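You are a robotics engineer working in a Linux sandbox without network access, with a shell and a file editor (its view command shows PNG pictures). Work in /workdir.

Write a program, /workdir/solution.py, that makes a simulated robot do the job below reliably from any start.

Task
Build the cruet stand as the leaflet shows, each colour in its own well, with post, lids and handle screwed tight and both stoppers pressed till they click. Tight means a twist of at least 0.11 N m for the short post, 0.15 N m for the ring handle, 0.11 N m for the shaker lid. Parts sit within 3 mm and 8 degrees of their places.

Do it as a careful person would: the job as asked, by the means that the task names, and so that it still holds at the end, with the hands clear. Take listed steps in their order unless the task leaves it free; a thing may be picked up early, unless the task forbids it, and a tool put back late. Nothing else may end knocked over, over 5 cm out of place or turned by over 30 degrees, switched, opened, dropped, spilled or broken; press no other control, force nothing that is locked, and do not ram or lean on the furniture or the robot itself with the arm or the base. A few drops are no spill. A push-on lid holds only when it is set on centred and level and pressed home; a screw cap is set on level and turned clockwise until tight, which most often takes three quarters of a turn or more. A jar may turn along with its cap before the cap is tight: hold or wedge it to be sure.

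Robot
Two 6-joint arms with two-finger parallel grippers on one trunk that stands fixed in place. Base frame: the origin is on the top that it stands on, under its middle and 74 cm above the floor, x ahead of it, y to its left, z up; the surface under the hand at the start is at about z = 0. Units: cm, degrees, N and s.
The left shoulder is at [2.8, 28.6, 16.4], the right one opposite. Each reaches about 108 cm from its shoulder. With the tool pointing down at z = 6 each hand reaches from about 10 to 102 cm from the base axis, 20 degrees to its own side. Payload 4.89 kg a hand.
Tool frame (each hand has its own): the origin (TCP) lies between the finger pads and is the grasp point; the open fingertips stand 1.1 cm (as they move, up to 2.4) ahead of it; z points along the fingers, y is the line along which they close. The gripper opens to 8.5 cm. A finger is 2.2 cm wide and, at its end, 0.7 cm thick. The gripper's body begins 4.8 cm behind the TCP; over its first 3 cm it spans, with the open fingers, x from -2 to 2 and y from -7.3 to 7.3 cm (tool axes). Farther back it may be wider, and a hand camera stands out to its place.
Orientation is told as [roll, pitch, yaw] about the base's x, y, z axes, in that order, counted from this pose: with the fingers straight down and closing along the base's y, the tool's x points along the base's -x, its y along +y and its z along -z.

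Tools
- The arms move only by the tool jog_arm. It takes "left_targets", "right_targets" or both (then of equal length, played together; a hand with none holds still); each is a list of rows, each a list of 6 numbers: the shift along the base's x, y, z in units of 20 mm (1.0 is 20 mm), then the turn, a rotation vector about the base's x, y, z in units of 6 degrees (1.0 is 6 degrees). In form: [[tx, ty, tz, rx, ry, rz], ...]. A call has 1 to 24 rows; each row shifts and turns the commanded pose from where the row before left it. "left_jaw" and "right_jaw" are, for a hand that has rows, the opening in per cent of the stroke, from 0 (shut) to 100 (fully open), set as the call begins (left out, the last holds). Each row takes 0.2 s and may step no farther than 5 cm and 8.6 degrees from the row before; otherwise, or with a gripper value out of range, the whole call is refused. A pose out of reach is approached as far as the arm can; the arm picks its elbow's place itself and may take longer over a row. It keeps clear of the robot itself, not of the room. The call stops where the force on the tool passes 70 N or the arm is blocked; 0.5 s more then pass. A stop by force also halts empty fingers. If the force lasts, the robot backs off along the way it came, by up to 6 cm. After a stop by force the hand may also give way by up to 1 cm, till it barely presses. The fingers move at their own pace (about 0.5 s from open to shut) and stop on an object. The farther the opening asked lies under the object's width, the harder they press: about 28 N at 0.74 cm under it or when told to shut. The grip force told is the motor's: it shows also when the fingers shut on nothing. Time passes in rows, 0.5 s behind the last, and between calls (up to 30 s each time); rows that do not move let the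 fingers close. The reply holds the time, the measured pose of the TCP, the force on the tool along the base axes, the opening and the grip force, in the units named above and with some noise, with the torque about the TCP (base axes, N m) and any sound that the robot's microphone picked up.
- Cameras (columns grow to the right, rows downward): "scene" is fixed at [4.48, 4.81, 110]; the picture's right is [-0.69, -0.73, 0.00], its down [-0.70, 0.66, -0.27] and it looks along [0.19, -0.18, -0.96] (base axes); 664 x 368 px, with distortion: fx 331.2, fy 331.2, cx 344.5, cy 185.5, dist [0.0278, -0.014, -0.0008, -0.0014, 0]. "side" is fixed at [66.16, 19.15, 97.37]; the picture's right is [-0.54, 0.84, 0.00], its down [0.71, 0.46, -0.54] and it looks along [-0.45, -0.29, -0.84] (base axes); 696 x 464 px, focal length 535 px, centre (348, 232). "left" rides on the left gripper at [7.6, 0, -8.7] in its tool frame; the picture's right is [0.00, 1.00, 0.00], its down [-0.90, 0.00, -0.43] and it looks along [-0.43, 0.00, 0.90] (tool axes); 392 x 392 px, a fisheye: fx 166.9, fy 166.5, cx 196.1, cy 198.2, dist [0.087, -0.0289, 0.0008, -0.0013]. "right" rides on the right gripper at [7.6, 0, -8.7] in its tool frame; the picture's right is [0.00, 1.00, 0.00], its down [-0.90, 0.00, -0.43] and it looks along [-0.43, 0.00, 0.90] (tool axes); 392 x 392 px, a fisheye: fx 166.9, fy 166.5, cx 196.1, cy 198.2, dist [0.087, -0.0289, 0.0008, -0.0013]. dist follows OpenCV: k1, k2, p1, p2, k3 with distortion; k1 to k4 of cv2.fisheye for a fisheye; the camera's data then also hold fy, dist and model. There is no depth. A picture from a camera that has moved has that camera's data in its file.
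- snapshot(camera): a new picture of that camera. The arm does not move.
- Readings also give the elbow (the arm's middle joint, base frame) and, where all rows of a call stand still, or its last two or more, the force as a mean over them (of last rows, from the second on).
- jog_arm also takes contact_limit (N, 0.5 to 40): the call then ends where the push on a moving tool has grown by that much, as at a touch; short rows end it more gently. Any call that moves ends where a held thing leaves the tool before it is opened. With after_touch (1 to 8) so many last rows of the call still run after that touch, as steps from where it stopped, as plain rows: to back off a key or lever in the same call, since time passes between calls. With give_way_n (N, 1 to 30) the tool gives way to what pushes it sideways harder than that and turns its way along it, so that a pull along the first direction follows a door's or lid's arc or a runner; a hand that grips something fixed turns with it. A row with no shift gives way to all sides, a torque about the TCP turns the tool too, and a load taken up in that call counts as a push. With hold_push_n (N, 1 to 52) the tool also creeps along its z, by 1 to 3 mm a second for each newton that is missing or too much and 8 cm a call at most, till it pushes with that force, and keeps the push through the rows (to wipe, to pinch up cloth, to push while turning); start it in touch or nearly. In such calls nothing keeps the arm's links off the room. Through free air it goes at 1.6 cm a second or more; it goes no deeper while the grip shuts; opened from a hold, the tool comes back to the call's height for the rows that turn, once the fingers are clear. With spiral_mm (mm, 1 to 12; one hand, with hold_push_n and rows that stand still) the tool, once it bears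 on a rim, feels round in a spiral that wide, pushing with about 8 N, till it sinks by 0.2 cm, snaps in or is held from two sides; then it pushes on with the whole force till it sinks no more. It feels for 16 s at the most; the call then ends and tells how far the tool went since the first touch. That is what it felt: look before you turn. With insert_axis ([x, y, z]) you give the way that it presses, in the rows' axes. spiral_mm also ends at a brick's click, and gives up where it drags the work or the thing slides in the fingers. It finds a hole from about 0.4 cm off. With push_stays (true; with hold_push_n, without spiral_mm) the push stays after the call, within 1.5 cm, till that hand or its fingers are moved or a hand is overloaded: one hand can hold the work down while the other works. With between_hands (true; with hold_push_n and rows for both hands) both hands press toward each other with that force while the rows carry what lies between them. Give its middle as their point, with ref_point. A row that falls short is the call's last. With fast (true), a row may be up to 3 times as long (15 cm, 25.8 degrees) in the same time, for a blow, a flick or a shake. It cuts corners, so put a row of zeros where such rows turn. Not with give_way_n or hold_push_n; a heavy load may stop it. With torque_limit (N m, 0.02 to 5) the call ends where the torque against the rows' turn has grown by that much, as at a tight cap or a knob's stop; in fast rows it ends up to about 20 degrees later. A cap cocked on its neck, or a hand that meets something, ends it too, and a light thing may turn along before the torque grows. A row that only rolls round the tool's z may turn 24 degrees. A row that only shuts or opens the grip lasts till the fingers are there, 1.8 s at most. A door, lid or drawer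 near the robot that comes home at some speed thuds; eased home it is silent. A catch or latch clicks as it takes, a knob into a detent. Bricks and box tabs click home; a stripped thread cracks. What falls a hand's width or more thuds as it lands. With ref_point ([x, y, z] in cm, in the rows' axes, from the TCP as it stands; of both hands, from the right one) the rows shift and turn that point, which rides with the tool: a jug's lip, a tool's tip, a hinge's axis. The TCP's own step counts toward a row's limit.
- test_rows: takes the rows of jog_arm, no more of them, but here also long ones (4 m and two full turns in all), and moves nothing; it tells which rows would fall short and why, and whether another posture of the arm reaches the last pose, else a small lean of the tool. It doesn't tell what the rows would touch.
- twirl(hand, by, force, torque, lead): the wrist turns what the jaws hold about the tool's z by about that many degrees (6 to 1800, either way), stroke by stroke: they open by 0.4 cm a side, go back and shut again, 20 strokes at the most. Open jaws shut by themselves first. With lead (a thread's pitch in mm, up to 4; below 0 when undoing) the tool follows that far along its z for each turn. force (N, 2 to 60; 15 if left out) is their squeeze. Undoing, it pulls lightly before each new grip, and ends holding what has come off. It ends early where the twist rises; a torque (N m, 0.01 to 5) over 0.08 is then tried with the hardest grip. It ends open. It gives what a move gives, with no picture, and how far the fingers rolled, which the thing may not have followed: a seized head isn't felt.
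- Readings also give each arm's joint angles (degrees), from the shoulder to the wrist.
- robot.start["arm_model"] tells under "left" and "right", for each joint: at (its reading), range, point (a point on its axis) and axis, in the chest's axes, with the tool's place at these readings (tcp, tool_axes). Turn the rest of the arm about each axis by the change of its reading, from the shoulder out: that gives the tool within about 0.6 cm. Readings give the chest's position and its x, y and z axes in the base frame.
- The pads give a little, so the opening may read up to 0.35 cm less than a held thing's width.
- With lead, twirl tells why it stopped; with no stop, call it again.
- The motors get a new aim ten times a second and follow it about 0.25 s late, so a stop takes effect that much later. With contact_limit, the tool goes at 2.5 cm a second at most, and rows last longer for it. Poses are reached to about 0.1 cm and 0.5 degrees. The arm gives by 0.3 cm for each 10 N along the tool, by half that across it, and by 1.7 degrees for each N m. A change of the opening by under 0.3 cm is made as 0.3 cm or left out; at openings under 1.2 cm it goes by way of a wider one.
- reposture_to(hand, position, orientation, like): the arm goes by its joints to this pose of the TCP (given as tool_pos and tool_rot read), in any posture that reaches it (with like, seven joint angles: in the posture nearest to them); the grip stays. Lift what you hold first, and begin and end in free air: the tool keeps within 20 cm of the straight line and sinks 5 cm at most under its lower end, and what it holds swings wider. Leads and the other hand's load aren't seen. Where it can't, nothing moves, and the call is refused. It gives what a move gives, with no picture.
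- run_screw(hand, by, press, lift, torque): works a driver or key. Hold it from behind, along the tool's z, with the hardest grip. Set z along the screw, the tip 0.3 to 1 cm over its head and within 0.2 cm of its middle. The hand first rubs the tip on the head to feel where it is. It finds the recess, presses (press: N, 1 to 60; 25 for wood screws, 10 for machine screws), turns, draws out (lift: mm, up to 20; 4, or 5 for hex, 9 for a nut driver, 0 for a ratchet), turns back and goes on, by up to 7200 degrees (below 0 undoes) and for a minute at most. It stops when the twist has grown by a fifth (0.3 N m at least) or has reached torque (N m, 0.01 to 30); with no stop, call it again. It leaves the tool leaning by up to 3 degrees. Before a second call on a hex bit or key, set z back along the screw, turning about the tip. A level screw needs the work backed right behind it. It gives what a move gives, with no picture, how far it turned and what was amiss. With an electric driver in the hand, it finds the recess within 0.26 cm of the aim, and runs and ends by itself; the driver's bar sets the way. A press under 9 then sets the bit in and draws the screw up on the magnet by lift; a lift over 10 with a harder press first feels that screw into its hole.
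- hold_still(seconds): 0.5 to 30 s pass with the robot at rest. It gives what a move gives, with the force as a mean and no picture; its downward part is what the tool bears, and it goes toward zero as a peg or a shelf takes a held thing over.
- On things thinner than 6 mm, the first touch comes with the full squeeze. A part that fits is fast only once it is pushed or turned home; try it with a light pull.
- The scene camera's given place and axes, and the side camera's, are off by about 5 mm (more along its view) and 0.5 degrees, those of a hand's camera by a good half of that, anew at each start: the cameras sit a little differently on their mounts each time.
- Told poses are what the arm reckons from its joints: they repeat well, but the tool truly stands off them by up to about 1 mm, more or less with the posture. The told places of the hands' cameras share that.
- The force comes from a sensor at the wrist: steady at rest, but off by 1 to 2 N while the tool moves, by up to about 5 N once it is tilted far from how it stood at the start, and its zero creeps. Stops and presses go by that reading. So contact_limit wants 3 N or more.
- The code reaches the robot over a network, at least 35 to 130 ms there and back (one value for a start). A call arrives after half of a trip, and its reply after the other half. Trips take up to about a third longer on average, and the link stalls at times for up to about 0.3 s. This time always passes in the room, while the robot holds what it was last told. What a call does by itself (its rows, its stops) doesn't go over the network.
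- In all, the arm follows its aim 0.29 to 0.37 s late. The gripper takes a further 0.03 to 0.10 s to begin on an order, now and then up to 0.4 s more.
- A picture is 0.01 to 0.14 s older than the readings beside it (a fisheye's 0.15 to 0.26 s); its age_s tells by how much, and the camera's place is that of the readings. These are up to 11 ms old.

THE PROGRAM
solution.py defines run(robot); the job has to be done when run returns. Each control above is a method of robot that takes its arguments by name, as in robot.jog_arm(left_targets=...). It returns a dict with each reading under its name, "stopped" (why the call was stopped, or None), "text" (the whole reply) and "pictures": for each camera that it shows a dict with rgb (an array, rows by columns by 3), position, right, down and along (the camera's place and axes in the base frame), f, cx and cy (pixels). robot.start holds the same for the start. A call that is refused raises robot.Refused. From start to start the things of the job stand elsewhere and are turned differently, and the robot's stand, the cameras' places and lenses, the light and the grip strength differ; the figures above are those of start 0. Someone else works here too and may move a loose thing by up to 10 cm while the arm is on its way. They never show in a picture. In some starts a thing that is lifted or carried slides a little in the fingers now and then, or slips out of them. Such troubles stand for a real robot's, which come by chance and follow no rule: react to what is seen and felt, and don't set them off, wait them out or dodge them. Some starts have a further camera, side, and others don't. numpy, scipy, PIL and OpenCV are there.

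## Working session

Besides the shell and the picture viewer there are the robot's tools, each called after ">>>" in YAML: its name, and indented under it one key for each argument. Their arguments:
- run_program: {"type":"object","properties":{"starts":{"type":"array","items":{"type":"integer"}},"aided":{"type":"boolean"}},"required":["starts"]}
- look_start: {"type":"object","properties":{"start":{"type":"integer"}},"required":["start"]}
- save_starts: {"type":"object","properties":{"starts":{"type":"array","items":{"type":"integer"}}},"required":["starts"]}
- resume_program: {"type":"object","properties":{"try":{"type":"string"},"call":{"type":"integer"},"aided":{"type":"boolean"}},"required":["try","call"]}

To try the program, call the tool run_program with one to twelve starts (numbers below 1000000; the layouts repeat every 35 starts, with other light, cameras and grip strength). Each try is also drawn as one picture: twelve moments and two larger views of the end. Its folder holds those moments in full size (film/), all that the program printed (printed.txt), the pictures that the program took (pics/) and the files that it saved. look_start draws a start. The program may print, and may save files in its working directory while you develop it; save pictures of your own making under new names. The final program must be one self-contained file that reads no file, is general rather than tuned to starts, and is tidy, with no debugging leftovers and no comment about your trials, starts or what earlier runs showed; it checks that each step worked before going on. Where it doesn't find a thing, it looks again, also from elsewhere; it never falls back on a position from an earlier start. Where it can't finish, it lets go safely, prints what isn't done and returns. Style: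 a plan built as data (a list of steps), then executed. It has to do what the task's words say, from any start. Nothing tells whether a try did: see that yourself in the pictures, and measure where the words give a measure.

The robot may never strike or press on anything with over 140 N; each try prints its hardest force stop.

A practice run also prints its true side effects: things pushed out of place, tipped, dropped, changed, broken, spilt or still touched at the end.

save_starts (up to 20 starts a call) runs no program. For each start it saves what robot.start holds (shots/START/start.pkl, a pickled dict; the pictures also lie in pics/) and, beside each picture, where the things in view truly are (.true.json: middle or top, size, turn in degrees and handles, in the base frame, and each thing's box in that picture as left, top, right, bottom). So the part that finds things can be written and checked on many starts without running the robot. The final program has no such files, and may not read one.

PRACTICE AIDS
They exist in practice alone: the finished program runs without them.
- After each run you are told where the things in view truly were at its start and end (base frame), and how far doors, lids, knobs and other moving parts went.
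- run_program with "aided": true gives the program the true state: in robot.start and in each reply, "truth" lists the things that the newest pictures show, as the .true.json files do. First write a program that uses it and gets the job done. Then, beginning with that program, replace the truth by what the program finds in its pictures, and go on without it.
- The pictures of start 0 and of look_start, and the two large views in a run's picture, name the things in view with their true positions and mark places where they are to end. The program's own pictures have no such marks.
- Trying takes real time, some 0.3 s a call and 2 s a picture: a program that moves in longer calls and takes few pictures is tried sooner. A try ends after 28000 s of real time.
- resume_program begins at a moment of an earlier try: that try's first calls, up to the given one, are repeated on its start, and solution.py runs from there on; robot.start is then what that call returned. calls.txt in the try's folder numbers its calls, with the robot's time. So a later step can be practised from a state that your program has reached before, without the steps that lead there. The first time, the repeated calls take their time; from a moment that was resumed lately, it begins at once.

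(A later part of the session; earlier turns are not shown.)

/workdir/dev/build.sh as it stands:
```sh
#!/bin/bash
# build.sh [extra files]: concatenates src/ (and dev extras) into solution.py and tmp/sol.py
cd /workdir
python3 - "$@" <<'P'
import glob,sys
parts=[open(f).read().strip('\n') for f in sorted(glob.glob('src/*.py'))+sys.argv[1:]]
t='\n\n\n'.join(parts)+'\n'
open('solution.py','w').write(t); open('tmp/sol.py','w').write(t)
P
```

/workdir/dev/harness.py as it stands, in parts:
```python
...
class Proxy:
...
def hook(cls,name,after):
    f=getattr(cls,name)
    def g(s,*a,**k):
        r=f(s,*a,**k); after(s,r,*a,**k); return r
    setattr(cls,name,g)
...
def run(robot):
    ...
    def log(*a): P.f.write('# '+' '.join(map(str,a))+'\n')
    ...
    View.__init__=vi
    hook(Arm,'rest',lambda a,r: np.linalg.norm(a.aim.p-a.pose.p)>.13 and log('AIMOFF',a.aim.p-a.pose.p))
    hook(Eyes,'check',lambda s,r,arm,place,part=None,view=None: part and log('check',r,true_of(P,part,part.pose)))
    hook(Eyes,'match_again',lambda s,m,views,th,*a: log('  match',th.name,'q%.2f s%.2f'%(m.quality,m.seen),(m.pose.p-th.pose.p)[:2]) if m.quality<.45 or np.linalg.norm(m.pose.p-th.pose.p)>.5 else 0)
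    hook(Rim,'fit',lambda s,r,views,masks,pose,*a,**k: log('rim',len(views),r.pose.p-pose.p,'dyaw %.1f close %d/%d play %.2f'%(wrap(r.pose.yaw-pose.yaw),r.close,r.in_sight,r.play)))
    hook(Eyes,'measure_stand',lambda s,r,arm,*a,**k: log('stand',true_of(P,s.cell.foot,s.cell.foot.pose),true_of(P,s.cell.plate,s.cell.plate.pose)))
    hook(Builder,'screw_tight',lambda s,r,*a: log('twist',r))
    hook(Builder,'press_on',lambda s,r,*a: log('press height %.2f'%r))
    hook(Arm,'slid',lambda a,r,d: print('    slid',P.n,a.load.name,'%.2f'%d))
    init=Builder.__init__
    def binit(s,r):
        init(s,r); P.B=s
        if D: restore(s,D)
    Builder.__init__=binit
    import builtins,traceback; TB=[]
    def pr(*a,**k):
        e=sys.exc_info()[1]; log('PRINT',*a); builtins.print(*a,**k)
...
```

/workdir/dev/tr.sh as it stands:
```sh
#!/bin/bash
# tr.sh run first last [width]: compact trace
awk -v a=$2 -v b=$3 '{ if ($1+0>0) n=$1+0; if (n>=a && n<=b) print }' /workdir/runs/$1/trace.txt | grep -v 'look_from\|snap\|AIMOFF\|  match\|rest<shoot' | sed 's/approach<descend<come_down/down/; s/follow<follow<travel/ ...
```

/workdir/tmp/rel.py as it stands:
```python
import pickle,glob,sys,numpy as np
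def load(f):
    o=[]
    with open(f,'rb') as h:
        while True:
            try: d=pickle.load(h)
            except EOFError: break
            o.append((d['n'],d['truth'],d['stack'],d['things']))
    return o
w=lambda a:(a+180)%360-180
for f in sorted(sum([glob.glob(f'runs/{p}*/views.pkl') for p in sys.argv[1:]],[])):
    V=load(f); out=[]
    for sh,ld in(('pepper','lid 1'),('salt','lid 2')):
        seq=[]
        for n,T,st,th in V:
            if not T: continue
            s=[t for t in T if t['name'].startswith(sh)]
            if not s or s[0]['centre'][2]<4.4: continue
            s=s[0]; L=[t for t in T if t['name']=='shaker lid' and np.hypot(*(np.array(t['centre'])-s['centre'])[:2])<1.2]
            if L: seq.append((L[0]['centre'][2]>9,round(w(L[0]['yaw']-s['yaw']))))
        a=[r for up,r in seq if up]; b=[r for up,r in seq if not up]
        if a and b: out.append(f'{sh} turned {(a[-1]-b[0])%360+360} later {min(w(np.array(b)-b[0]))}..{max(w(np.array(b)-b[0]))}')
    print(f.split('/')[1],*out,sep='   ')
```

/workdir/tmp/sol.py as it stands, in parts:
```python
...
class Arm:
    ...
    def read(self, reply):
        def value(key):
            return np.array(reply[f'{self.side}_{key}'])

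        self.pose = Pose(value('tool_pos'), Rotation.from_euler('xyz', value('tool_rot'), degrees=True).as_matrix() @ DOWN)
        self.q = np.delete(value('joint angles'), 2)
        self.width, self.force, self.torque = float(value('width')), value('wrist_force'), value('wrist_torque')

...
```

>>> resume_program:
  try: "059_start137"
  call: 920
  aided: true

```text
start 137: the program ran to its end; ended at 1709 s after 162 calls; force stops 0; side effects: none; picture: runs/064_start137/film.png
truly, at the start (base frame, cm): cruet stand foot middle [35.8, -5.6, 1.6], turned 176.0 degrees; guard plate middle [49.0, -35.3, 0.9], turned -55.0 degrees; oil cruet middle [18.9, -40.5, 5.9], turned -98.0 degrees; vinegar cruet middle [22.2, 18.3, 5.9], turned 15.0 degrees; salt shaker middle [10.2, -15.9, 3.5], turned 118.0 degrees; pepper shaker middle [33.1, 5.9, 3.5], turned -64.0 degrees; toothpick cup middle [19.9, -28.7, 3.1], turned -84.0 degrees; short post middle [39.8, 7.8, 0.9], turned -62.0 degrees; ring handle middle [55.1, 15.3, 0.6], turned -20.0 degrees; shaker lid middle [18.5, -10.6, 0.9], turned -127.0 degrees; shaker lid middle [10.7, 22.5, 0.9], turned -66.0 degrees; cruet stopper middle [37.5, 34.8, 1.3], turned 109.0 degrees; cruet stopper middle [53.3, -9.4, 1.3], turned -16.0 degrees; leaflet middle [71.8, 2.1, 13.3], turned -90.0 degrees; parts block middle [48.0, 23.5, 1.2], turned -90.0 degrees
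truly, at the end (base frame, cm): cruet stand foot middle [36.1, -5.3, 1.6], turned 173.0 degrees; guard plate middle [36.2, -5.3, 5.5], turned 173.0 degrees; oil cruet middle [41.1, -8.1, 7.1], turned -111.0 degrees; vinegar cruet middle [30.6, -6.8, 7.1], turned -67.0 degrees; salt shaker middle [39.7, -2.0, 4.7], turned 69.0 degrees; pepper shaker middle [33.3, -1.3, 4.7], turned 119.0 degrees; toothpick cup middle [35.6, -9.4, 4.3], turned -14.0 degrees; short post middle [36.1, -5.3, 4.7], turned 25.0 degrees; ring handle middle [36.1, -5.3, 13.7], turned 15.0 degrees; shaker lid middle [33.3, -1.3, 8.1], turned 57.0 degrees; shaker lid middle [39.7, -2.0, 8.1], turned 50.0 degrees; cruet stopper middle [41.1, -8.1, 13.4], turned 41.0 degrees; cruet stopper middle [30.6, -6.8, 13.4], turned -109.0 degrees
   stood [36.23  9.78  0.  ] 1
screw the ring handle onto the post: no longer in its place: handle
The cruet stand is built.
calls 13:920 14:1078 end 1082 robot 1708 s real 253 s
```

```bash
cd /workdir && tar czf bak/src_ctx10a.tgz src && echo '{"watch":0,"stop":10}' > tmp/cfg.json && python3 - <<'E'
t=open('/workdir/dev/harness.py').read()
t=t.replace("    hook(Arm,'slid'","    hook(Builder,'try_lid',lambda s,r,*a: log('tried',r))\n    hook(Arm,'slid'")
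open('/workdir/dev/harness.py','w').write(t)
E
dev/build.sh dev/harness.py
```

```text
(no output)
```

>>> run_program:
  starts: [9,15,26,27,28,34,129,33]
  aided: true

```text
start 9: the program ran to its end; ended at 1175 s after 749 calls; force stops 0; side effects: none; picture: runs/065_start9/film.png
truly, at the start (base frame, cm): cruet stand foot middle [28.5, 11.0, 1.6], turned -96.0 degrees; guard plate middle [40.3, -25.2, 0.9], turned -79.0 degrees; oil cruet middle [44.7, 9.7, 5.9], turned -121.0 degrees; vinegar cruet middle [27.4, 30.7, 5.9], turned 77.0 degrees; salt shaker middle [27.9, -7.1, 3.5], turned 138.0 degrees; pepper shaker middle [52.6, 32.6, 3.5], turned 89.0 degrees; toothpick cup middle [16.5, -10.5, 3.1], turned 150.0 degrees; short post middle [41.1, 20.0, 0.9], turned 63.0 degrees; ring handle middle [31.2, 52.1, 0.6], turned 98.0 degrees; shaker lid middle [10.8, -28.2, 0.9], turned 100.0 degrees; shaker lid middle [24.3, 41.3, 0.9], turned 19.0 degrees; cruet stopper middle [37.3, 31.0, 1.3], turned 35.0 degrees; cruet stopper middle [35.5, 48.4, 1.3], turned -159.0 degrees; leaflet middle [66.1, 2.2, 13.3], turned -92.0 degrees; parts block middle [43.0, 38.5, 1.2], turned -90.0 degrees
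truly, at the end (base frame, cm): cruet stand foot middle [28.4, 11.2, 1.6], turned -97.0 degrees; guard plate middle [28.4, 11.2, 5.5], turned -97.0 degrees; oil cruet middle [44.7, 9.7, 5.9], turned -121.0 degrees; vinegar cruet middle [29.9, 5.8, 7.1], turned 129.0 degrees; salt shaker middle [25.3, 14.8, 4.7], turned 74.0 degrees; pepper shaker middle [24.4, 8.5, 4.7], turned -84.0 degrees; toothpick cup middle [32.4, 10.7, 4.3], turned -142.0 degrees; short post middle [28.4, 11.2, 4.7], turned -108.0 degrees; ring handle middle [31.2, 52.1, 0.6], turned 98.0 degrees; shaker lid middle [24.4, 8.5, 8.1], turned -60.0 degrees; shaker lid middle [25.3, 14.8, 8.1], turned 61.0 degrees; cruet stopper middle [37.3, 31.0, 1.3], turned 35.0 degrees; cruet stopper middle [35.5, 48.4, 1.3], turned -159.0 degrees; leaflet middle [66.1, 2.2, 13.3], turned -92.0 degrees; parts block middle [43.0, 38.5, 1.2], turned -90.0 degrees
The cruet stand is built.
calls 0:0 1:100 2:128 3:268 4:320 5:350 6:381 7:414 8:572 9:715 end 749 robot 1175 s real 925 s

start 15: the program ran to its end; ended at 1254 s after 820 calls; force stops 0; side effects: none; picture: runs/065_start15/film.png
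truly, at the start (base frame, cm): cruet stand foot middle [41.3, 8.2, 1.6], turned -134.0 degrees; guard plate middle [39.6, -23.2, 0.9], turned 75.0 degrees; oil cruet middle [11.5, -17.5, 5.9], turned 11.0 degrees; vinegar cruet middle [11.6, 2.8, 5.9], turned 119.0 degrees; salt shaker middle [26.1, -13.8, 3.5], turned -80.0 degrees; pepper shaker middle [35.9, 37.7, 3.5], turned 43.0 degrees; toothpick cup middle [26.2, -30.4, 3.1], turned 134.0 degrees; short post middle [23.4, 5.0, 0.9], turned -123.0 degrees; ring handle middle [10.3, 19.7, 0.6], turned -150.0 degrees; shaker lid middle [20.4, -24.4, 0.9], turned 117.0 degrees; shaker lid middle [22.6, 38.2, 0.9], turned 69.0 degrees; cruet stopper middle [37.9, 43.6, 1.3], turned -71.0 degrees; cruet stopper middle [23.9, 32.3, 1.3], turned 180.0 degrees; leaflet middle [65.7, 9.3, 13.3], turned -89.0 degrees; parts block middle [43.0, 28.5, 1.2], turned -90.0 degrees
truly, at the end (base frame, cm): cruet stand foot middle [41.4, 8.3, 1.6], turned -135.0 degrees; guard plate middle [41.4, 8.4, 5.5], turned -135.0 degrees; oil cruet middle [11.5, -17.5, 5.9], turned 11.0 degrees; vinegar cruet middle [39.2, 3.1, 7.1], turned -176.0 degrees; salt shaker middle [41.1, 13.2, 4.7], turned 114.0 degrees; pepper shaker middle [36.7, 8.6, 4.7], turned -164.0 degrees; toothpick cup middle [44.3, 5.5, 4.3], turned -91.0 degrees; ring handle middle [10.3, 19.7, 0.6], turned -150.0 degrees; shaker lid middle [36.7, 8.6, 8.1], turned 25.0 degrees; shaker lid middle [41.1, 13.2, 8.1], turned -142.0 degrees; cruet stopper middle [37.9, 43.6, 1.3], turned -71.0 degrees; cruet stopper middle [23.9, 32.3, 1.3], turned 180.0 degrees; leaflet middle [65.7, 9.3, 13.3], turned -89.0 degrees; parts block middle [43.0, 28.5, 1.2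], turned -90.0 degrees
   LEFT 116 go rise carry [[23.71, 5.5, 13.58]]
screw the post onto the foot: the post has slipped out of the fingers
screw the post onto the foot: no longer in its place: post
stand the salt shaker in its well: no longer in its place: salt
The cruet stand is built.
calls 0:0 1:100 2:100 3:315 4:351 5:395 6:427 7:497 8:624 9:750 end 820 robot 1253 s real 985 s

start 26: the program ran to its end; ended at 1131 s after 751 calls; force stops 0; side effects: none; picture: runs/065_start26/film.png
truly, at the start (base frame, cm): cruet stand foot middle [43.3, 7.4, 1.6], turned -16.0 degrees; guard plate middle [45.8, -19.6, 0.9], turned 31.0 degrees; oil cruet middle [20.6, 15.2, 5.9], turned 113.0 degrees; vinegar cruet middle [33.2, 34.1, 5.9], turned 69.0 degrees; salt shaker middle [28.4, -3.0, 3.5], turned 3.0 degrees; pepper shaker middle [40.3, 36.9, 3.5], turned 77.0 degrees; toothpick cup middle [29.5, -30.6, 3.1], turned 63.0 degrees; short post middle [19.5, 23.5, 0.9], turned 4.0 degrees; ring handle middle [26.3, 44.7, 0.6], turned 60.0 degrees; shaker lid middle [22.2, -13.1, 0.9], turned -134.0 degrees; shaker lid middle [44.6, 49.1, 0.9], turned 24.0 degrees; cruet stopper middle [16.2, 30.9, 1.3], turned -77.0 degrees; cruet stopper middle [23.0, 38.0, 1.3], turned 132.0 degrees; parts block middle [48.0, 33.5, 1.2], turned -90.0 degrees; leaflet middle [69.4, 14.2, 13.3], turned -90.0 degrees
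truly, at the end (base frame, cm): cruet stand foot middle [43.2, 7.7, 1.6], turned -16.0 degrees; guard plate middle [43.1, 7.7, 5.5], turned -15.0 degrees; oil cruet middle [20.6, 15.2, 5.9], turned 113.0 degrees; vinegar cruet middle [48.8, 8.4, 7.1], turned 24.0 degrees; salt shaker middle [39.2, 5.1, 4.7], turned -133.0 degrees; pepper shaker middle [45.3, 3.4, 4.7], turned -136.0 degrees; toothpick cup middle [44.3, 11.7, 4.3], turned 150.0 degrees; short post middle [43.2, 7.7, 4.7], turned 135.0 degrees; ring handle middle [26.3, 44.7, 0.6], turned 60.0 degrees; shaker lid middle [45.3, 3.4, 8.1], turned 24.0 degrees; shaker lid middle [39.2, 5.1, 8.1], turned 52.0 degrees; cruet stopper middle [16.2, 30.9, 1.3], turned -77.0 degrees; cruet stopper middle [23.0, 38.0, 1.3], turned 132.0 degrees; leaflet middle [69.4, 14.2, 13.3], turned -90.0 degrees; parts block middle [48.0, 33.5, 1.2], turned -90.0 degrees
   LEFT 401 follow follow travel [[33.51, -7.51, 17.09]]
    401 heard: thud
screw a lid onto the pepper shaker: the lid 1 has slipped out of the fingers
The cruet stand is built.
calls 0:0 1:100 2:100 3:225 4:261 5:298 6:334 7:385 8:554 9:693 end 751 robot 1130 s real 922 s

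start 27: the program ran to its end; ended at 1012 s after 669 calls; force stops 0; side effects: none; picture: runs/065_start27/film.png
truly, at the start (base frame, cm): cruet stand foot middle [34.6, -3.4, 1.6], turned -93.0 degrees; guard plate middle [39.4, -26.0, 0.9], turned 165.0 degrees; oil cruet middle [28.8, 14.7, 5.9], turned -83.0 degrees; vinegar cruet middle [21.6, 13.6, 5.9], turned 86.0 degrees; salt shaker middle [18.0, -40.7, 3.5], turned -77.0 degrees; pepper shaker middle [45.4, -10.8, 3.5], turned 11.0 degrees; toothpick cup middle [47.8, -43.5, 3.1], turned 110.0 degrees; short post middle [20.3, -9.3, 0.9], turned -41.0 degrees; ring handle middle [52.5, 6.2, 0.6], turned -13.0 degrees; shaker lid middle [20.5, -30.0, 0.9], turned 175.0 degrees; shaker lid middle [39.9, 28.9, 0.9], turned -127.0 degrees; cruet stopper middle [33.4, 21.5, 1.3], turned 66.0 degrees; cruet stopper middle [51.2, 37.9, 1.3], turned 99.0 degrees; leaflet middle [71.8, 5.4, 13.3], turned -90.0 degrees; parts block middle [48.0, 23.5, 1.2], turned -90.0 degrees
truly, at the end (base frame, cm): cruet stand foot middle [34.8, -3.4, 1.6], turned -93.0 degrees; guard plate middle [34.8, -3.4, 5.5], turned -94.0 degrees; oil cruet middle [28.8, 14.7, 5.9], turned -83.0 degrees; vinegar cruet middle [36.7, -8.7, 7.1], turned 68.0 degrees; salt shaker middle [31.5, 0.0, 4.7], turned -168.0 degrees; pepper shaker middle [31.0, -6.4, 4.7], turned -141.0 degrees; toothpick cup middle [38.9, -3.7, 4.3], turned 104.0 degrees; short post middle [34.8, -3.4, 4.7], turned -34.0 degrees; ring handle middle [52.5, 6.2, 0.6], turned -13.0 degrees; shaker lid middle [31.0, -6.4, 8.1], turned 23.0 degrees; shaker lid middle [31.5, 0.0, 8.1], turned -81.0 degrees; cruet stopper middle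 [33.4, 21.5, 1.3], turned 66.0 degrees; cruet stopper middle [51.2, 37.9, 1.3], turned 99.0 degrees; parts block middle [48.0, 23.5, 1.2], turned -90.0 degrees; leaflet middle [71.8, 5.4, 13.3], turned -90.0 degrees
The cruet stand is built.
calls 0:0 1:100 2:100 3:222 4:258 5:288 6:319 7:376 8:501 9:636 end 669 robot 1011 s real 807 s

start 28: the program ran to its end; ended at 1066 s after 688 calls; force stops 0; side effects: none; picture: runs/065_start28/film.png
truly, at the start (base frame, cm): cruet stand foot middle [34.9, 6.1, 1.6], turned -83.0 degrees; guard plate middle [48.2, -22.8, 0.9], turned -169.0 degrees; oil cruet middle [40.1, -8.3, 5.9], turned 67.0 degrees; vinegar cruet middle [44.8, 38.9, 5.9], turned -151.0 degrees; salt shaker middle [50.0, -43.9, 3.5], turned 151.0 degrees; pepper shaker middle [53.8, 4.1, 3.5], turned 39.0 degrees; toothpick cup middle [29.7, -16.4, 3.1], turned 104.0 degrees; short post middle [22.8, -5.7, 0.9], turned 112.0 degrees; ring handle middle [20.7, 24.4, 0.6], turned 117.0 degrees; shaker lid middle [22.1, -41.0, 0.9], turned 0.0 degrees; shaker lid middle [12.3, 10.0, 0.9], turned -141.0 degrees; cruet stopper middle [46.5, 0.2, 1.3], turned 35.0 degrees; cruet stopper middle [43.8, 30.8, 1.3], turned 141.0 degrees; leaflet middle [70.1, -2.6, 13.3], turned -89.0 degrees; parts block middle [49.6, 22.0, 1.2], turned -80.0 degrees
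truly, at the end (base frame, cm): cruet stand foot middle [34.8, 6.0, 1.6], turned -84.0 degrees; guard plate middle [34.8, 6.1, 5.5], turned -84.0 degrees; oil cruet middle [40.1, -8.3, 5.9], turned 67.0 degrees; vinegar cruet middle [37.6, 0.9, 7.1], turned 95.0 degrees; salt shaker middle [30.9, 8.9, 4.7], turned 26.0 degrees; pepper shaker middle [31.6, 2.5, 4.7], turned -121.0 degrees; toothpick cup middle [38.9, 6.4, 4.3], turned 65.0 degrees; short post middle [34.8, 6.0, 4.7], turned -50.0 degrees; ring handle middle [20.7, 24.4, 0.6], turned 117.0 degrees; shaker lid middle [31.6, 2.5, 8.1], turned 109.0 degrees; shaker lid middle [30.9, 8.9, 8.1], turned -57.0 degrees; cruet stopper middle [46.5, 0.2, 1.3], turned 35.0 degrees; cruet stopper middle [43.8, 30.8, 1.3], turned 141.0 degrees; parts block middle [49.6, 22.0, 1.2], turned -80.0 degrees; leaflet middle [70.1, -2.6, 13.3], turned -89.0 degrees
   LEFT 234 go rise look_past_plate [[48.15, -22.83, 15.66]]
lay the guard plate on the post: the plate has slipped out of the fingers
The cruet stand is built.
calls 0:0 1:100 2:100 3:216 4:284 5:316 6:354 7:387 8:532 9:655 end 688 robot 1065 s real 826 s

start 34: the program ran to its end; ended at 1101 s after 741 calls; force stops 0; side effects: none; picture: runs/065_start34/film.png
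truly, at the start (base frame, cm): cruet stand foot middle [33.3, 2.9, 1.6], turned -175.0 degrees; guard plate middle [44.9, -47.2, 0.9], turned 37.0 degrees; oil cruet middle [52.9, -12.9, 5.9], turned 83.0 degrees; vinegar cruet middle [28.7, 19.7, 5.9], turned -105.0 degrees; salt shaker middle [20.9, -12.3, 3.5], turned 97.0 degrees; pepper shaker middle [52.0, 1.5, 3.5], turned -167.0 degrees; toothpick cup middle [43.1, -25.5, 3.1], turned -165.0 degrees; short post middle [33.4, -8.4, 0.9], turned -172.0 degrees; ring handle middle [43.0, 20.8, 0.6], turned 141.0 degrees; shaker lid middle [10.8, -22.2, 0.9], turned 62.0 degrees; shaker lid middle [9.5, -7.9, 0.9], turned -62.0 degrees; cruet stopper middle [34.4, -15.4, 1.3], turned 71.0 degrees; cruet stopper middle [41.2, 14.1, 1.3], turned -120.0 degrees; parts block middle [48.0, 13.5, 1.2], turned -90.0 degrees; leaflet middle [71.2, -17.0, 13.3], turned -88.0 degrees
truly, at the end (base frame, cm): cruet stand foot middle [33.2, 3.0, 1.6], turned -176.0 degrees; guard plate middle [33.3, 3.0, 5.5], turned -176.0 degrees; oil cruet middle [52.9, -12.9, 5.9], turned 83.0 degrees; vinegar cruet middle [28.1, 0.4, 7.1], turned -86.0 degrees; salt shaker middle [36.2, 6.9, 4.7], turned 39.0 degrees; pepper shaker middle [29.7, 6.3, 4.7], turned 76.0 degrees; toothpick cup middle [33.5, -1.1, 4.3], turned -167.0 degrees; short post middle [33.2, 3.0, 4.7], turned -10.0 degrees; ring handle middle [43.0, 20.8, 0.6], turned 141.0 degrees; shaker lid middle [36.2, 6.9, 8.1], turned -106.0 degrees; shaker lid middle [29.7, 6.3, 8.1], turned 40.0 degrees; cruet stopper middle [34.4, -15.4, 1.3], turned 71.0 degrees; cruet stopper middle [41.2, 14.1, 1.3], turned -120.0 degrees; parts block middle [48.0, 13.5,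 1.2], turned -90.0 degrees
screw the post onto the foot: no longer in its place: salt
    slid 179 post 0.30
   LEFT 273 follow follow travel [[44.93, -36.0, 17.65]]
    273 heard: thud
lay the guard plate on the post: the plate has slipped out of the fingers
    slid 318 plate 0.33
The cruet stand is built.
calls 0:0 1:100 2:100 3:253 4:323 5:363 6:402 7:432 8:552 9:711 end 741 robot 1101 s real 896 s

start 129: the program ran to its end; ended at 1098 s after 713 calls; force stops 0; side effects: none; picture: runs/065_start129/film.png
truly, at the start (base frame, cm): cruet stand foot middle [40.0, 14.7, 1.6], turned 5.0 degrees; guard plate middle [42.1, -28.5, 0.9], turned 104.0 degrees; oil cruet middle [33.6, -13.9, 5.9], turned 17.0 degrees; vinegar cruet middle [36.0, 34.8, 5.9], turned -152.0 degrees; salt shaker middle [18.6, 1.5, 3.5], turned 142.0 degrees; pepper shaker middle [18.6, 15.8, 3.5], turned 139.0 degrees; toothpick cup middle [29.0, -27.7, 3.1], turned 30.0 degrees; short post middle [39.1, 1.9, 0.9], turned -157.0 degrees; ring handle middle [37.3, 48.0, 0.6], turned -118.0 degrees; shaker lid middle [40.0, -6.9, 0.9], turned -140.0 degrees; shaker lid middle [22.4, 22.1, 0.9], turned 158.0 degrees; cruet stopper middle [54.4, 25.2, 1.3], turned -141.0 degrees; cruet stopper middle [22.4, 33.5, 1.3], turned -134.0 degrees; parts block middle [50.9, 32.7, 1.2], turned -98.0 degrees; leaflet middle [69.6, 10.4, 13.3], turned -85.0 degrees
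truly, at the end (base frame, cm): cruet stand foot middle [40.2, 14.8, 1.6], turned 5.0 degrees; guard plate middle [40.2, 14.8, 5.5], turned 6.0 degrees; oil cruet middle [33.6, -13.9, 5.9], turned 17.0 degrees; vinegar cruet middle [45.3, 17.5, 7.1], turned 91.0 degrees; salt shaker middle [37.4, 10.9, 4.7], turned 125.0 degrees; pepper shaker middle [43.8, 11.5, 4.7], turned -18.0 degrees; toothpick cup middle [39.9, 18.9, 4.3], turned 35.0 degrees; short post middle [40.2, 14.8, 4.7], turned -40.0 degrees; ring handle middle [37.3, 48.0, 0.6], turned -118.0 degrees; shaker lid middle [43.8, 11.5, 8.1], turned 140.0 degrees; shaker lid middle [37.4, 10.9, 8.1], turned -123.0 degrees; cruet stopper middle [54.4, 25.2, 1.3], turned -141.0 degrees; cruet stopper middle [22.4, 33.5, 1.3], turned -134.0 degrees; parts block middle [50.9, 32.7, 1.2], turned -98.0 degrees; leaflet middle [69.6, 10.4, 13.3], turned -85.0 degrees
   LEFT 140 go rise carry [[46.04, 0.29, 15.56]]
screw the post onto the foot: the post has slipped out of the fingers
    slid 573 lid 2 -0.21
The cruet stand is built.
calls 0:0 1:100 2:100 3:282 4:335 5:367 6:400 7:432 8:551 9:680 end 713 robot 1098 s real 880 s

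start 33: the program ran to its end; ended at 1211 s after 722 calls; force stops 0; side effects: none; picture: runs/065_start33/film.png
truly, at the start (base frame, cm): cruet stand foot middle [28.0, 13.5, 1.6], turned 20.0 degrees; guard plate middle [40.5, -11.9, 0.9], turned 121.0 degrees; oil cruet middle [46.3, 11.1, 5.9], turned 92.0 degrees; vinegar cruet middle [22.5, 40.1, 5.9], turned -95.0 degrees; salt shaker middle [14.7, -25.3, 3.5], turned -127.0 degrees; pepper shaker middle [42.3, 21.2, 3.5], turned -85.0 degrees; toothpick cup middle [10.4, -14.3, 3.1], turned 101.0 degrees; short post middle [52.2, 19.3, 0.9], turned 34.0 degrees; ring handle middle [32.4, 41.7, 0.6], turned 163.0 degrees; shaker lid middle [35.3, -28.5, 0.9], turned 176.0 degrees; shaker lid middle [12.3, 23.6, 0.9], turned 174.0 degrees; cruet stopper middle [52.7, 4.4, 1.3], turned 139.0 degrees; cruet stopper middle [57.7, 41.1, 1.3], turned -173.0 degrees; leaflet middle [69.4, 10.0, 13.3], turned -94.0 degrees; parts block middle [48.0, 33.5, 1.2], turned -90.0 degrees
truly, at the end (base frame, cm): cruet stand foot middle [28.2, 13.5, 1.6], turned 20.0 degrees; guard plate middle [28.2, 13.5, 5.5], turned 20.0 degrees; oil cruet middle [46.3, 11.1, 5.9], turned 92.0 degrees; vinegar cruet middle [32.3, 17.4, 7.1], turned -31.0 degrees; salt shaker middle [26.5, 9.0, 4.7], turned 134.0 degrees; pepper shaker middle [32.5, 11.2, 4.7], turned 170.0 degrees; toothpick cup middle [26.8, 17.4, 4.3], turned 150.0 degrees; short post middle [28.2, 13.5, 4.7], turned 108.0 degrees; ring handle middle [32.4, 41.7, 0.6], turned 163.0 degrees; shaker lid middle [26.5, 9.0, 8.1], turned 2.0 degrees; shaker lid middle [32.5, 11.2, 8.1], turned -97.0 degrees; cruet stopper middle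 [52.7, 4.4, 1.3], turned 139.0 degrees; cruet stopper middle [57.7, 41.1, 1.3], turned -173.0 degrees; parts block middle [48.0, 33.5, 1.2], turned -90.0 degrees; leaflet middle [69.4, 10.0, 13.3], turned -94.0 degrees
The cruet stand is built.
calls 0:0 1:100 2:128 3:251 4:287 5:319 6:349 7:409 8:560 9:691 end 722 robot 1210 s real 931 s
```

```bash
cd /workdir && python3 tmp/rel.py 065; for f in runs/065*/trace.txt; do echo $(basename $(dirname $f)) $(grep '^# tried\|^# STEP [789]\|^# press height' $f | awk '{print ($2=="STEP")?"|":($2=="tried")?$3:"h"$4}'); done
```

```text
065_start129   pepper turned 540 later 0..0   salt turned 538 later 0..0
065_start15   pepper turned 540 later 0..0   salt turned 540 later 0..0
065_start26   pepper turned 540 later -1..0   salt turned 540 later 0..0
065_start27   pepper turned 540 later -1..0   salt turned 540 later 0..0
065_start28   pepper turned 540 later -1..0   salt turned 540 later 0..0
065_start33   pepper turned 540 later 0..0   salt turned 541 later 0..0
065_start34   pepper turned 539 later 0..0   salt turned 541 later 0..0
065_start9   pepper turned 540 later 0..0   salt turned 539 later 0..0
065_start129 | h7.17 True h7.15 h7.16 h7.12 True | h7.17 True h7.17 h7.16 h7.16 True |
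065_start15 | h7.25 True h7.24 h7.23 h7.23 True | h7.22 True h7.22 h7.21 h7.23 True |
065_start26 | h7.27 True h7.23 h7.26 h7.25 True | h7.17 True h7.17 h7.15 h7.17 True |
065_start27 | h7.23 True h7.20 h7.19 h7.19 True | h7.22 True h7.21 h7.20 h7.20 True |
065_start28 | h7.27 True h7.23 h7.24 h7.25 True | h7.24 True h7.24 h7.25 h7.25 True |
065_start33 | h7.21 True h7.20 h7.23 h7.23 True | h7.22 True h7.22 h7.20 h7.21 True |
065_start34 | h7.23 True h7.20 h7.22 h7.21 True | h7.23 True h7.23 h7.22 h7.21 True |
065_start9 | h7.22 True h7.22 h7.21 h7.20 True | h7.23 True h7.18 h7.22 h7.22 True |
```

```bash
cd /workdir
grep -H 'LEFT' runs/05[0-9]_*/printed.txt runs/06*/printed.txt | sed 's/runs.//; s/.printed.txt//' | sort -t_ -k2,2V | cut -c1-110; dev/tr.sh 065_start34 262 276 200
```

```text
065_start15:   LEFT 116 go rise carry [[23.71, 5.5, 13.58]]
051_start15:   LEFT 784 go rise carry [[12.66, 2.28, 16.2]]
051_start18:   LEFT 700 go rise carry [[40.76, 25.07, 18.21]]
051_start19:   LEFT 509 go rise carry [[33.03, 48.65, 17.57]]
052_start25:   LEFT 1010 go rise hand_over [[52.94, 50.29, 15.1]]
054_start26:   LEFT 146 go rise carry [[26.19, -22.11, 17.04]]
065_start26:   LEFT 401 follow follow travel [[33.51, -7.51, 17.09]]
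052_start26:   LEFT 498 go approach descend [[30.01, -5.95, 11.66]]
052_start26:   LEFT 1315 follow follow travel [[25.88, -7.47, 23.79]]
065_start28:   LEFT 234 go rise look_past_plate [[48.15, -22.83, 15.66]]
065_start34:   LEFT 273 follow follow travel [[44.93, -36.0, 17.65]]
059_start104:   LEFT 268 follow follow travel [[44.94, -35.89, 17.6]]
059_start104:   LEFT 864 follow follow travel [[28.0, -10.05, 30.31]]
065_start129:   LEFT 140 go rise carry [[46.04, 0.29, 15.56]]
059_start137:   LEFT 275 go rise look_past_plate [[48.92, -35.11, 15.0]]
059_start137:   LEFT 711 go rise carry [[27.79, -22.01, 16.77]]
262 405 down r [44.85,-47.34,5.38] [0.0,0.2,22.9] w3.4 F[0.3,-0.3,0.4] T[0.06,0.03,0.01] 
# check True plate err[-0.07 -0.13 -0.  ] tilt0 dyaw1
265 407 down r [44.81,-47.32,5.06] [-0.2,0.0,22.4] w3.4 F[0.2,0.3,0.9] T[-0.04,0.04,0.01] 
266 408 down r [44.81,-47.32,2.99] [0.1,-0.4,22.8] w3.4 F[0.1,0.1,0.3] T[-0.02,0.01,0.04] 
267 410 grip<take_from_above<fetch r [44.81,-47.33,2.99] [0.3,-0.1,22.8] w1.92 F[0.5,-0.1,0.5] T[-0.1,0.02,0.04] 
268 411 grip<take_from_above<fetch r [44.81,-47.33,2.98] [0.3,-0.1,22.8] w2.99 F[0.0,0.1,0.2] T[-0.02,-0.01,0.01] 
269 413 roll<take_from_above<fetch r [44.81,-47.34,2.97] [0.5,0.3,-67.6] w2.99 F[0.5,0.0,0.4] T[0.0,0.08,0.02] 
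270 414 grip<close_on<take_from_above r [44.81,-47.34,2.97] [0.5,0.3,-67.0] w1.92 F[0.7,-0.4,0.2] T[0.01,0.08,0.02] 
271 416 rise<look_past_plate<bring r [44.81,-47.3,17.37] [0.5,0.4,-67.0] w1.92 F[0.3,-0.1,-1.4] T[0.01,0.03,0.01] 
# PRINT    LEFT 273 follow follow travel [[44.93,-36.0,17.65]]
273 STOP stopped in row 4 (right hand): the held thing left the tool; the commanded pose is now the measured one [] q[-34.9,-25.3,0.0,85.5,60.3,90.0,0.3] [-11.6,-11.8,0.0,126.0,114.0,89.3,32.7]
273 417 travel r [44.93,-36.0,17.65] [0.4,0.6,-44.3] w0.0 F[0.5,-0.4,0.7] T[0.06,0.04,0.0] ['heard: thud','stopped in row 4 (right hand): the held thing left the tool; the commanded pose is now the me
# PRINT     273 heard: thud
# PRINT lay the guard plate on the post: the plate has slipped out of the fingers
274 418 rise<recover l [34.92,45.87,49.96] [0.0,-0.1,35.2] w8.52 F[0.4,-0.3,0.0] T[0.05,0.06,0.01] 
275 419 rise<recover r [44.93,-35.99,18.91] [0.5,0.6,-44.3] w0.0 F[0.2,-0.3,-0.6] T[0.04,0.0,-0.01] 
```

```bash
cd /workdir && ls && wc -l src/*.py && cat tmp/cfg.json && cat dev/build.sh
```

```text
bak
dev
pics
runs
shots
solution.py
src
start0
tmp
    11 src/00_head.py
   157 src/10_geometry.py
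   113 src/20_robot.py
   204 src/30_parts.py
   256 src/40_vision.py
    97 src/45_edges.py
   299 src/50_arm.py
   119 src/60_cell.py
   259 src/70_eyes.py
   275 src/80_skills.py
   309 src/85_fitting.py
    54 src/90_plan.py
  2153 total
{"watch":0,"stop":10}
#!/bin/bash
# build.sh [extra files]: concatenates src/ (and dev extras) into solution.py and tmp/sol.py
cd /workdir
python3 - "$@" <<'P'
import glob,sys
parts=[open(f).read().strip('\n') for f in sorted(glob.glob('src/*.py'))+sys.argv[1:]]
t='\n\n\n'.join(parts)+'\n'
open('solution.py','w').write(t); open('tmp/sol.py','w').write(t)
P
```

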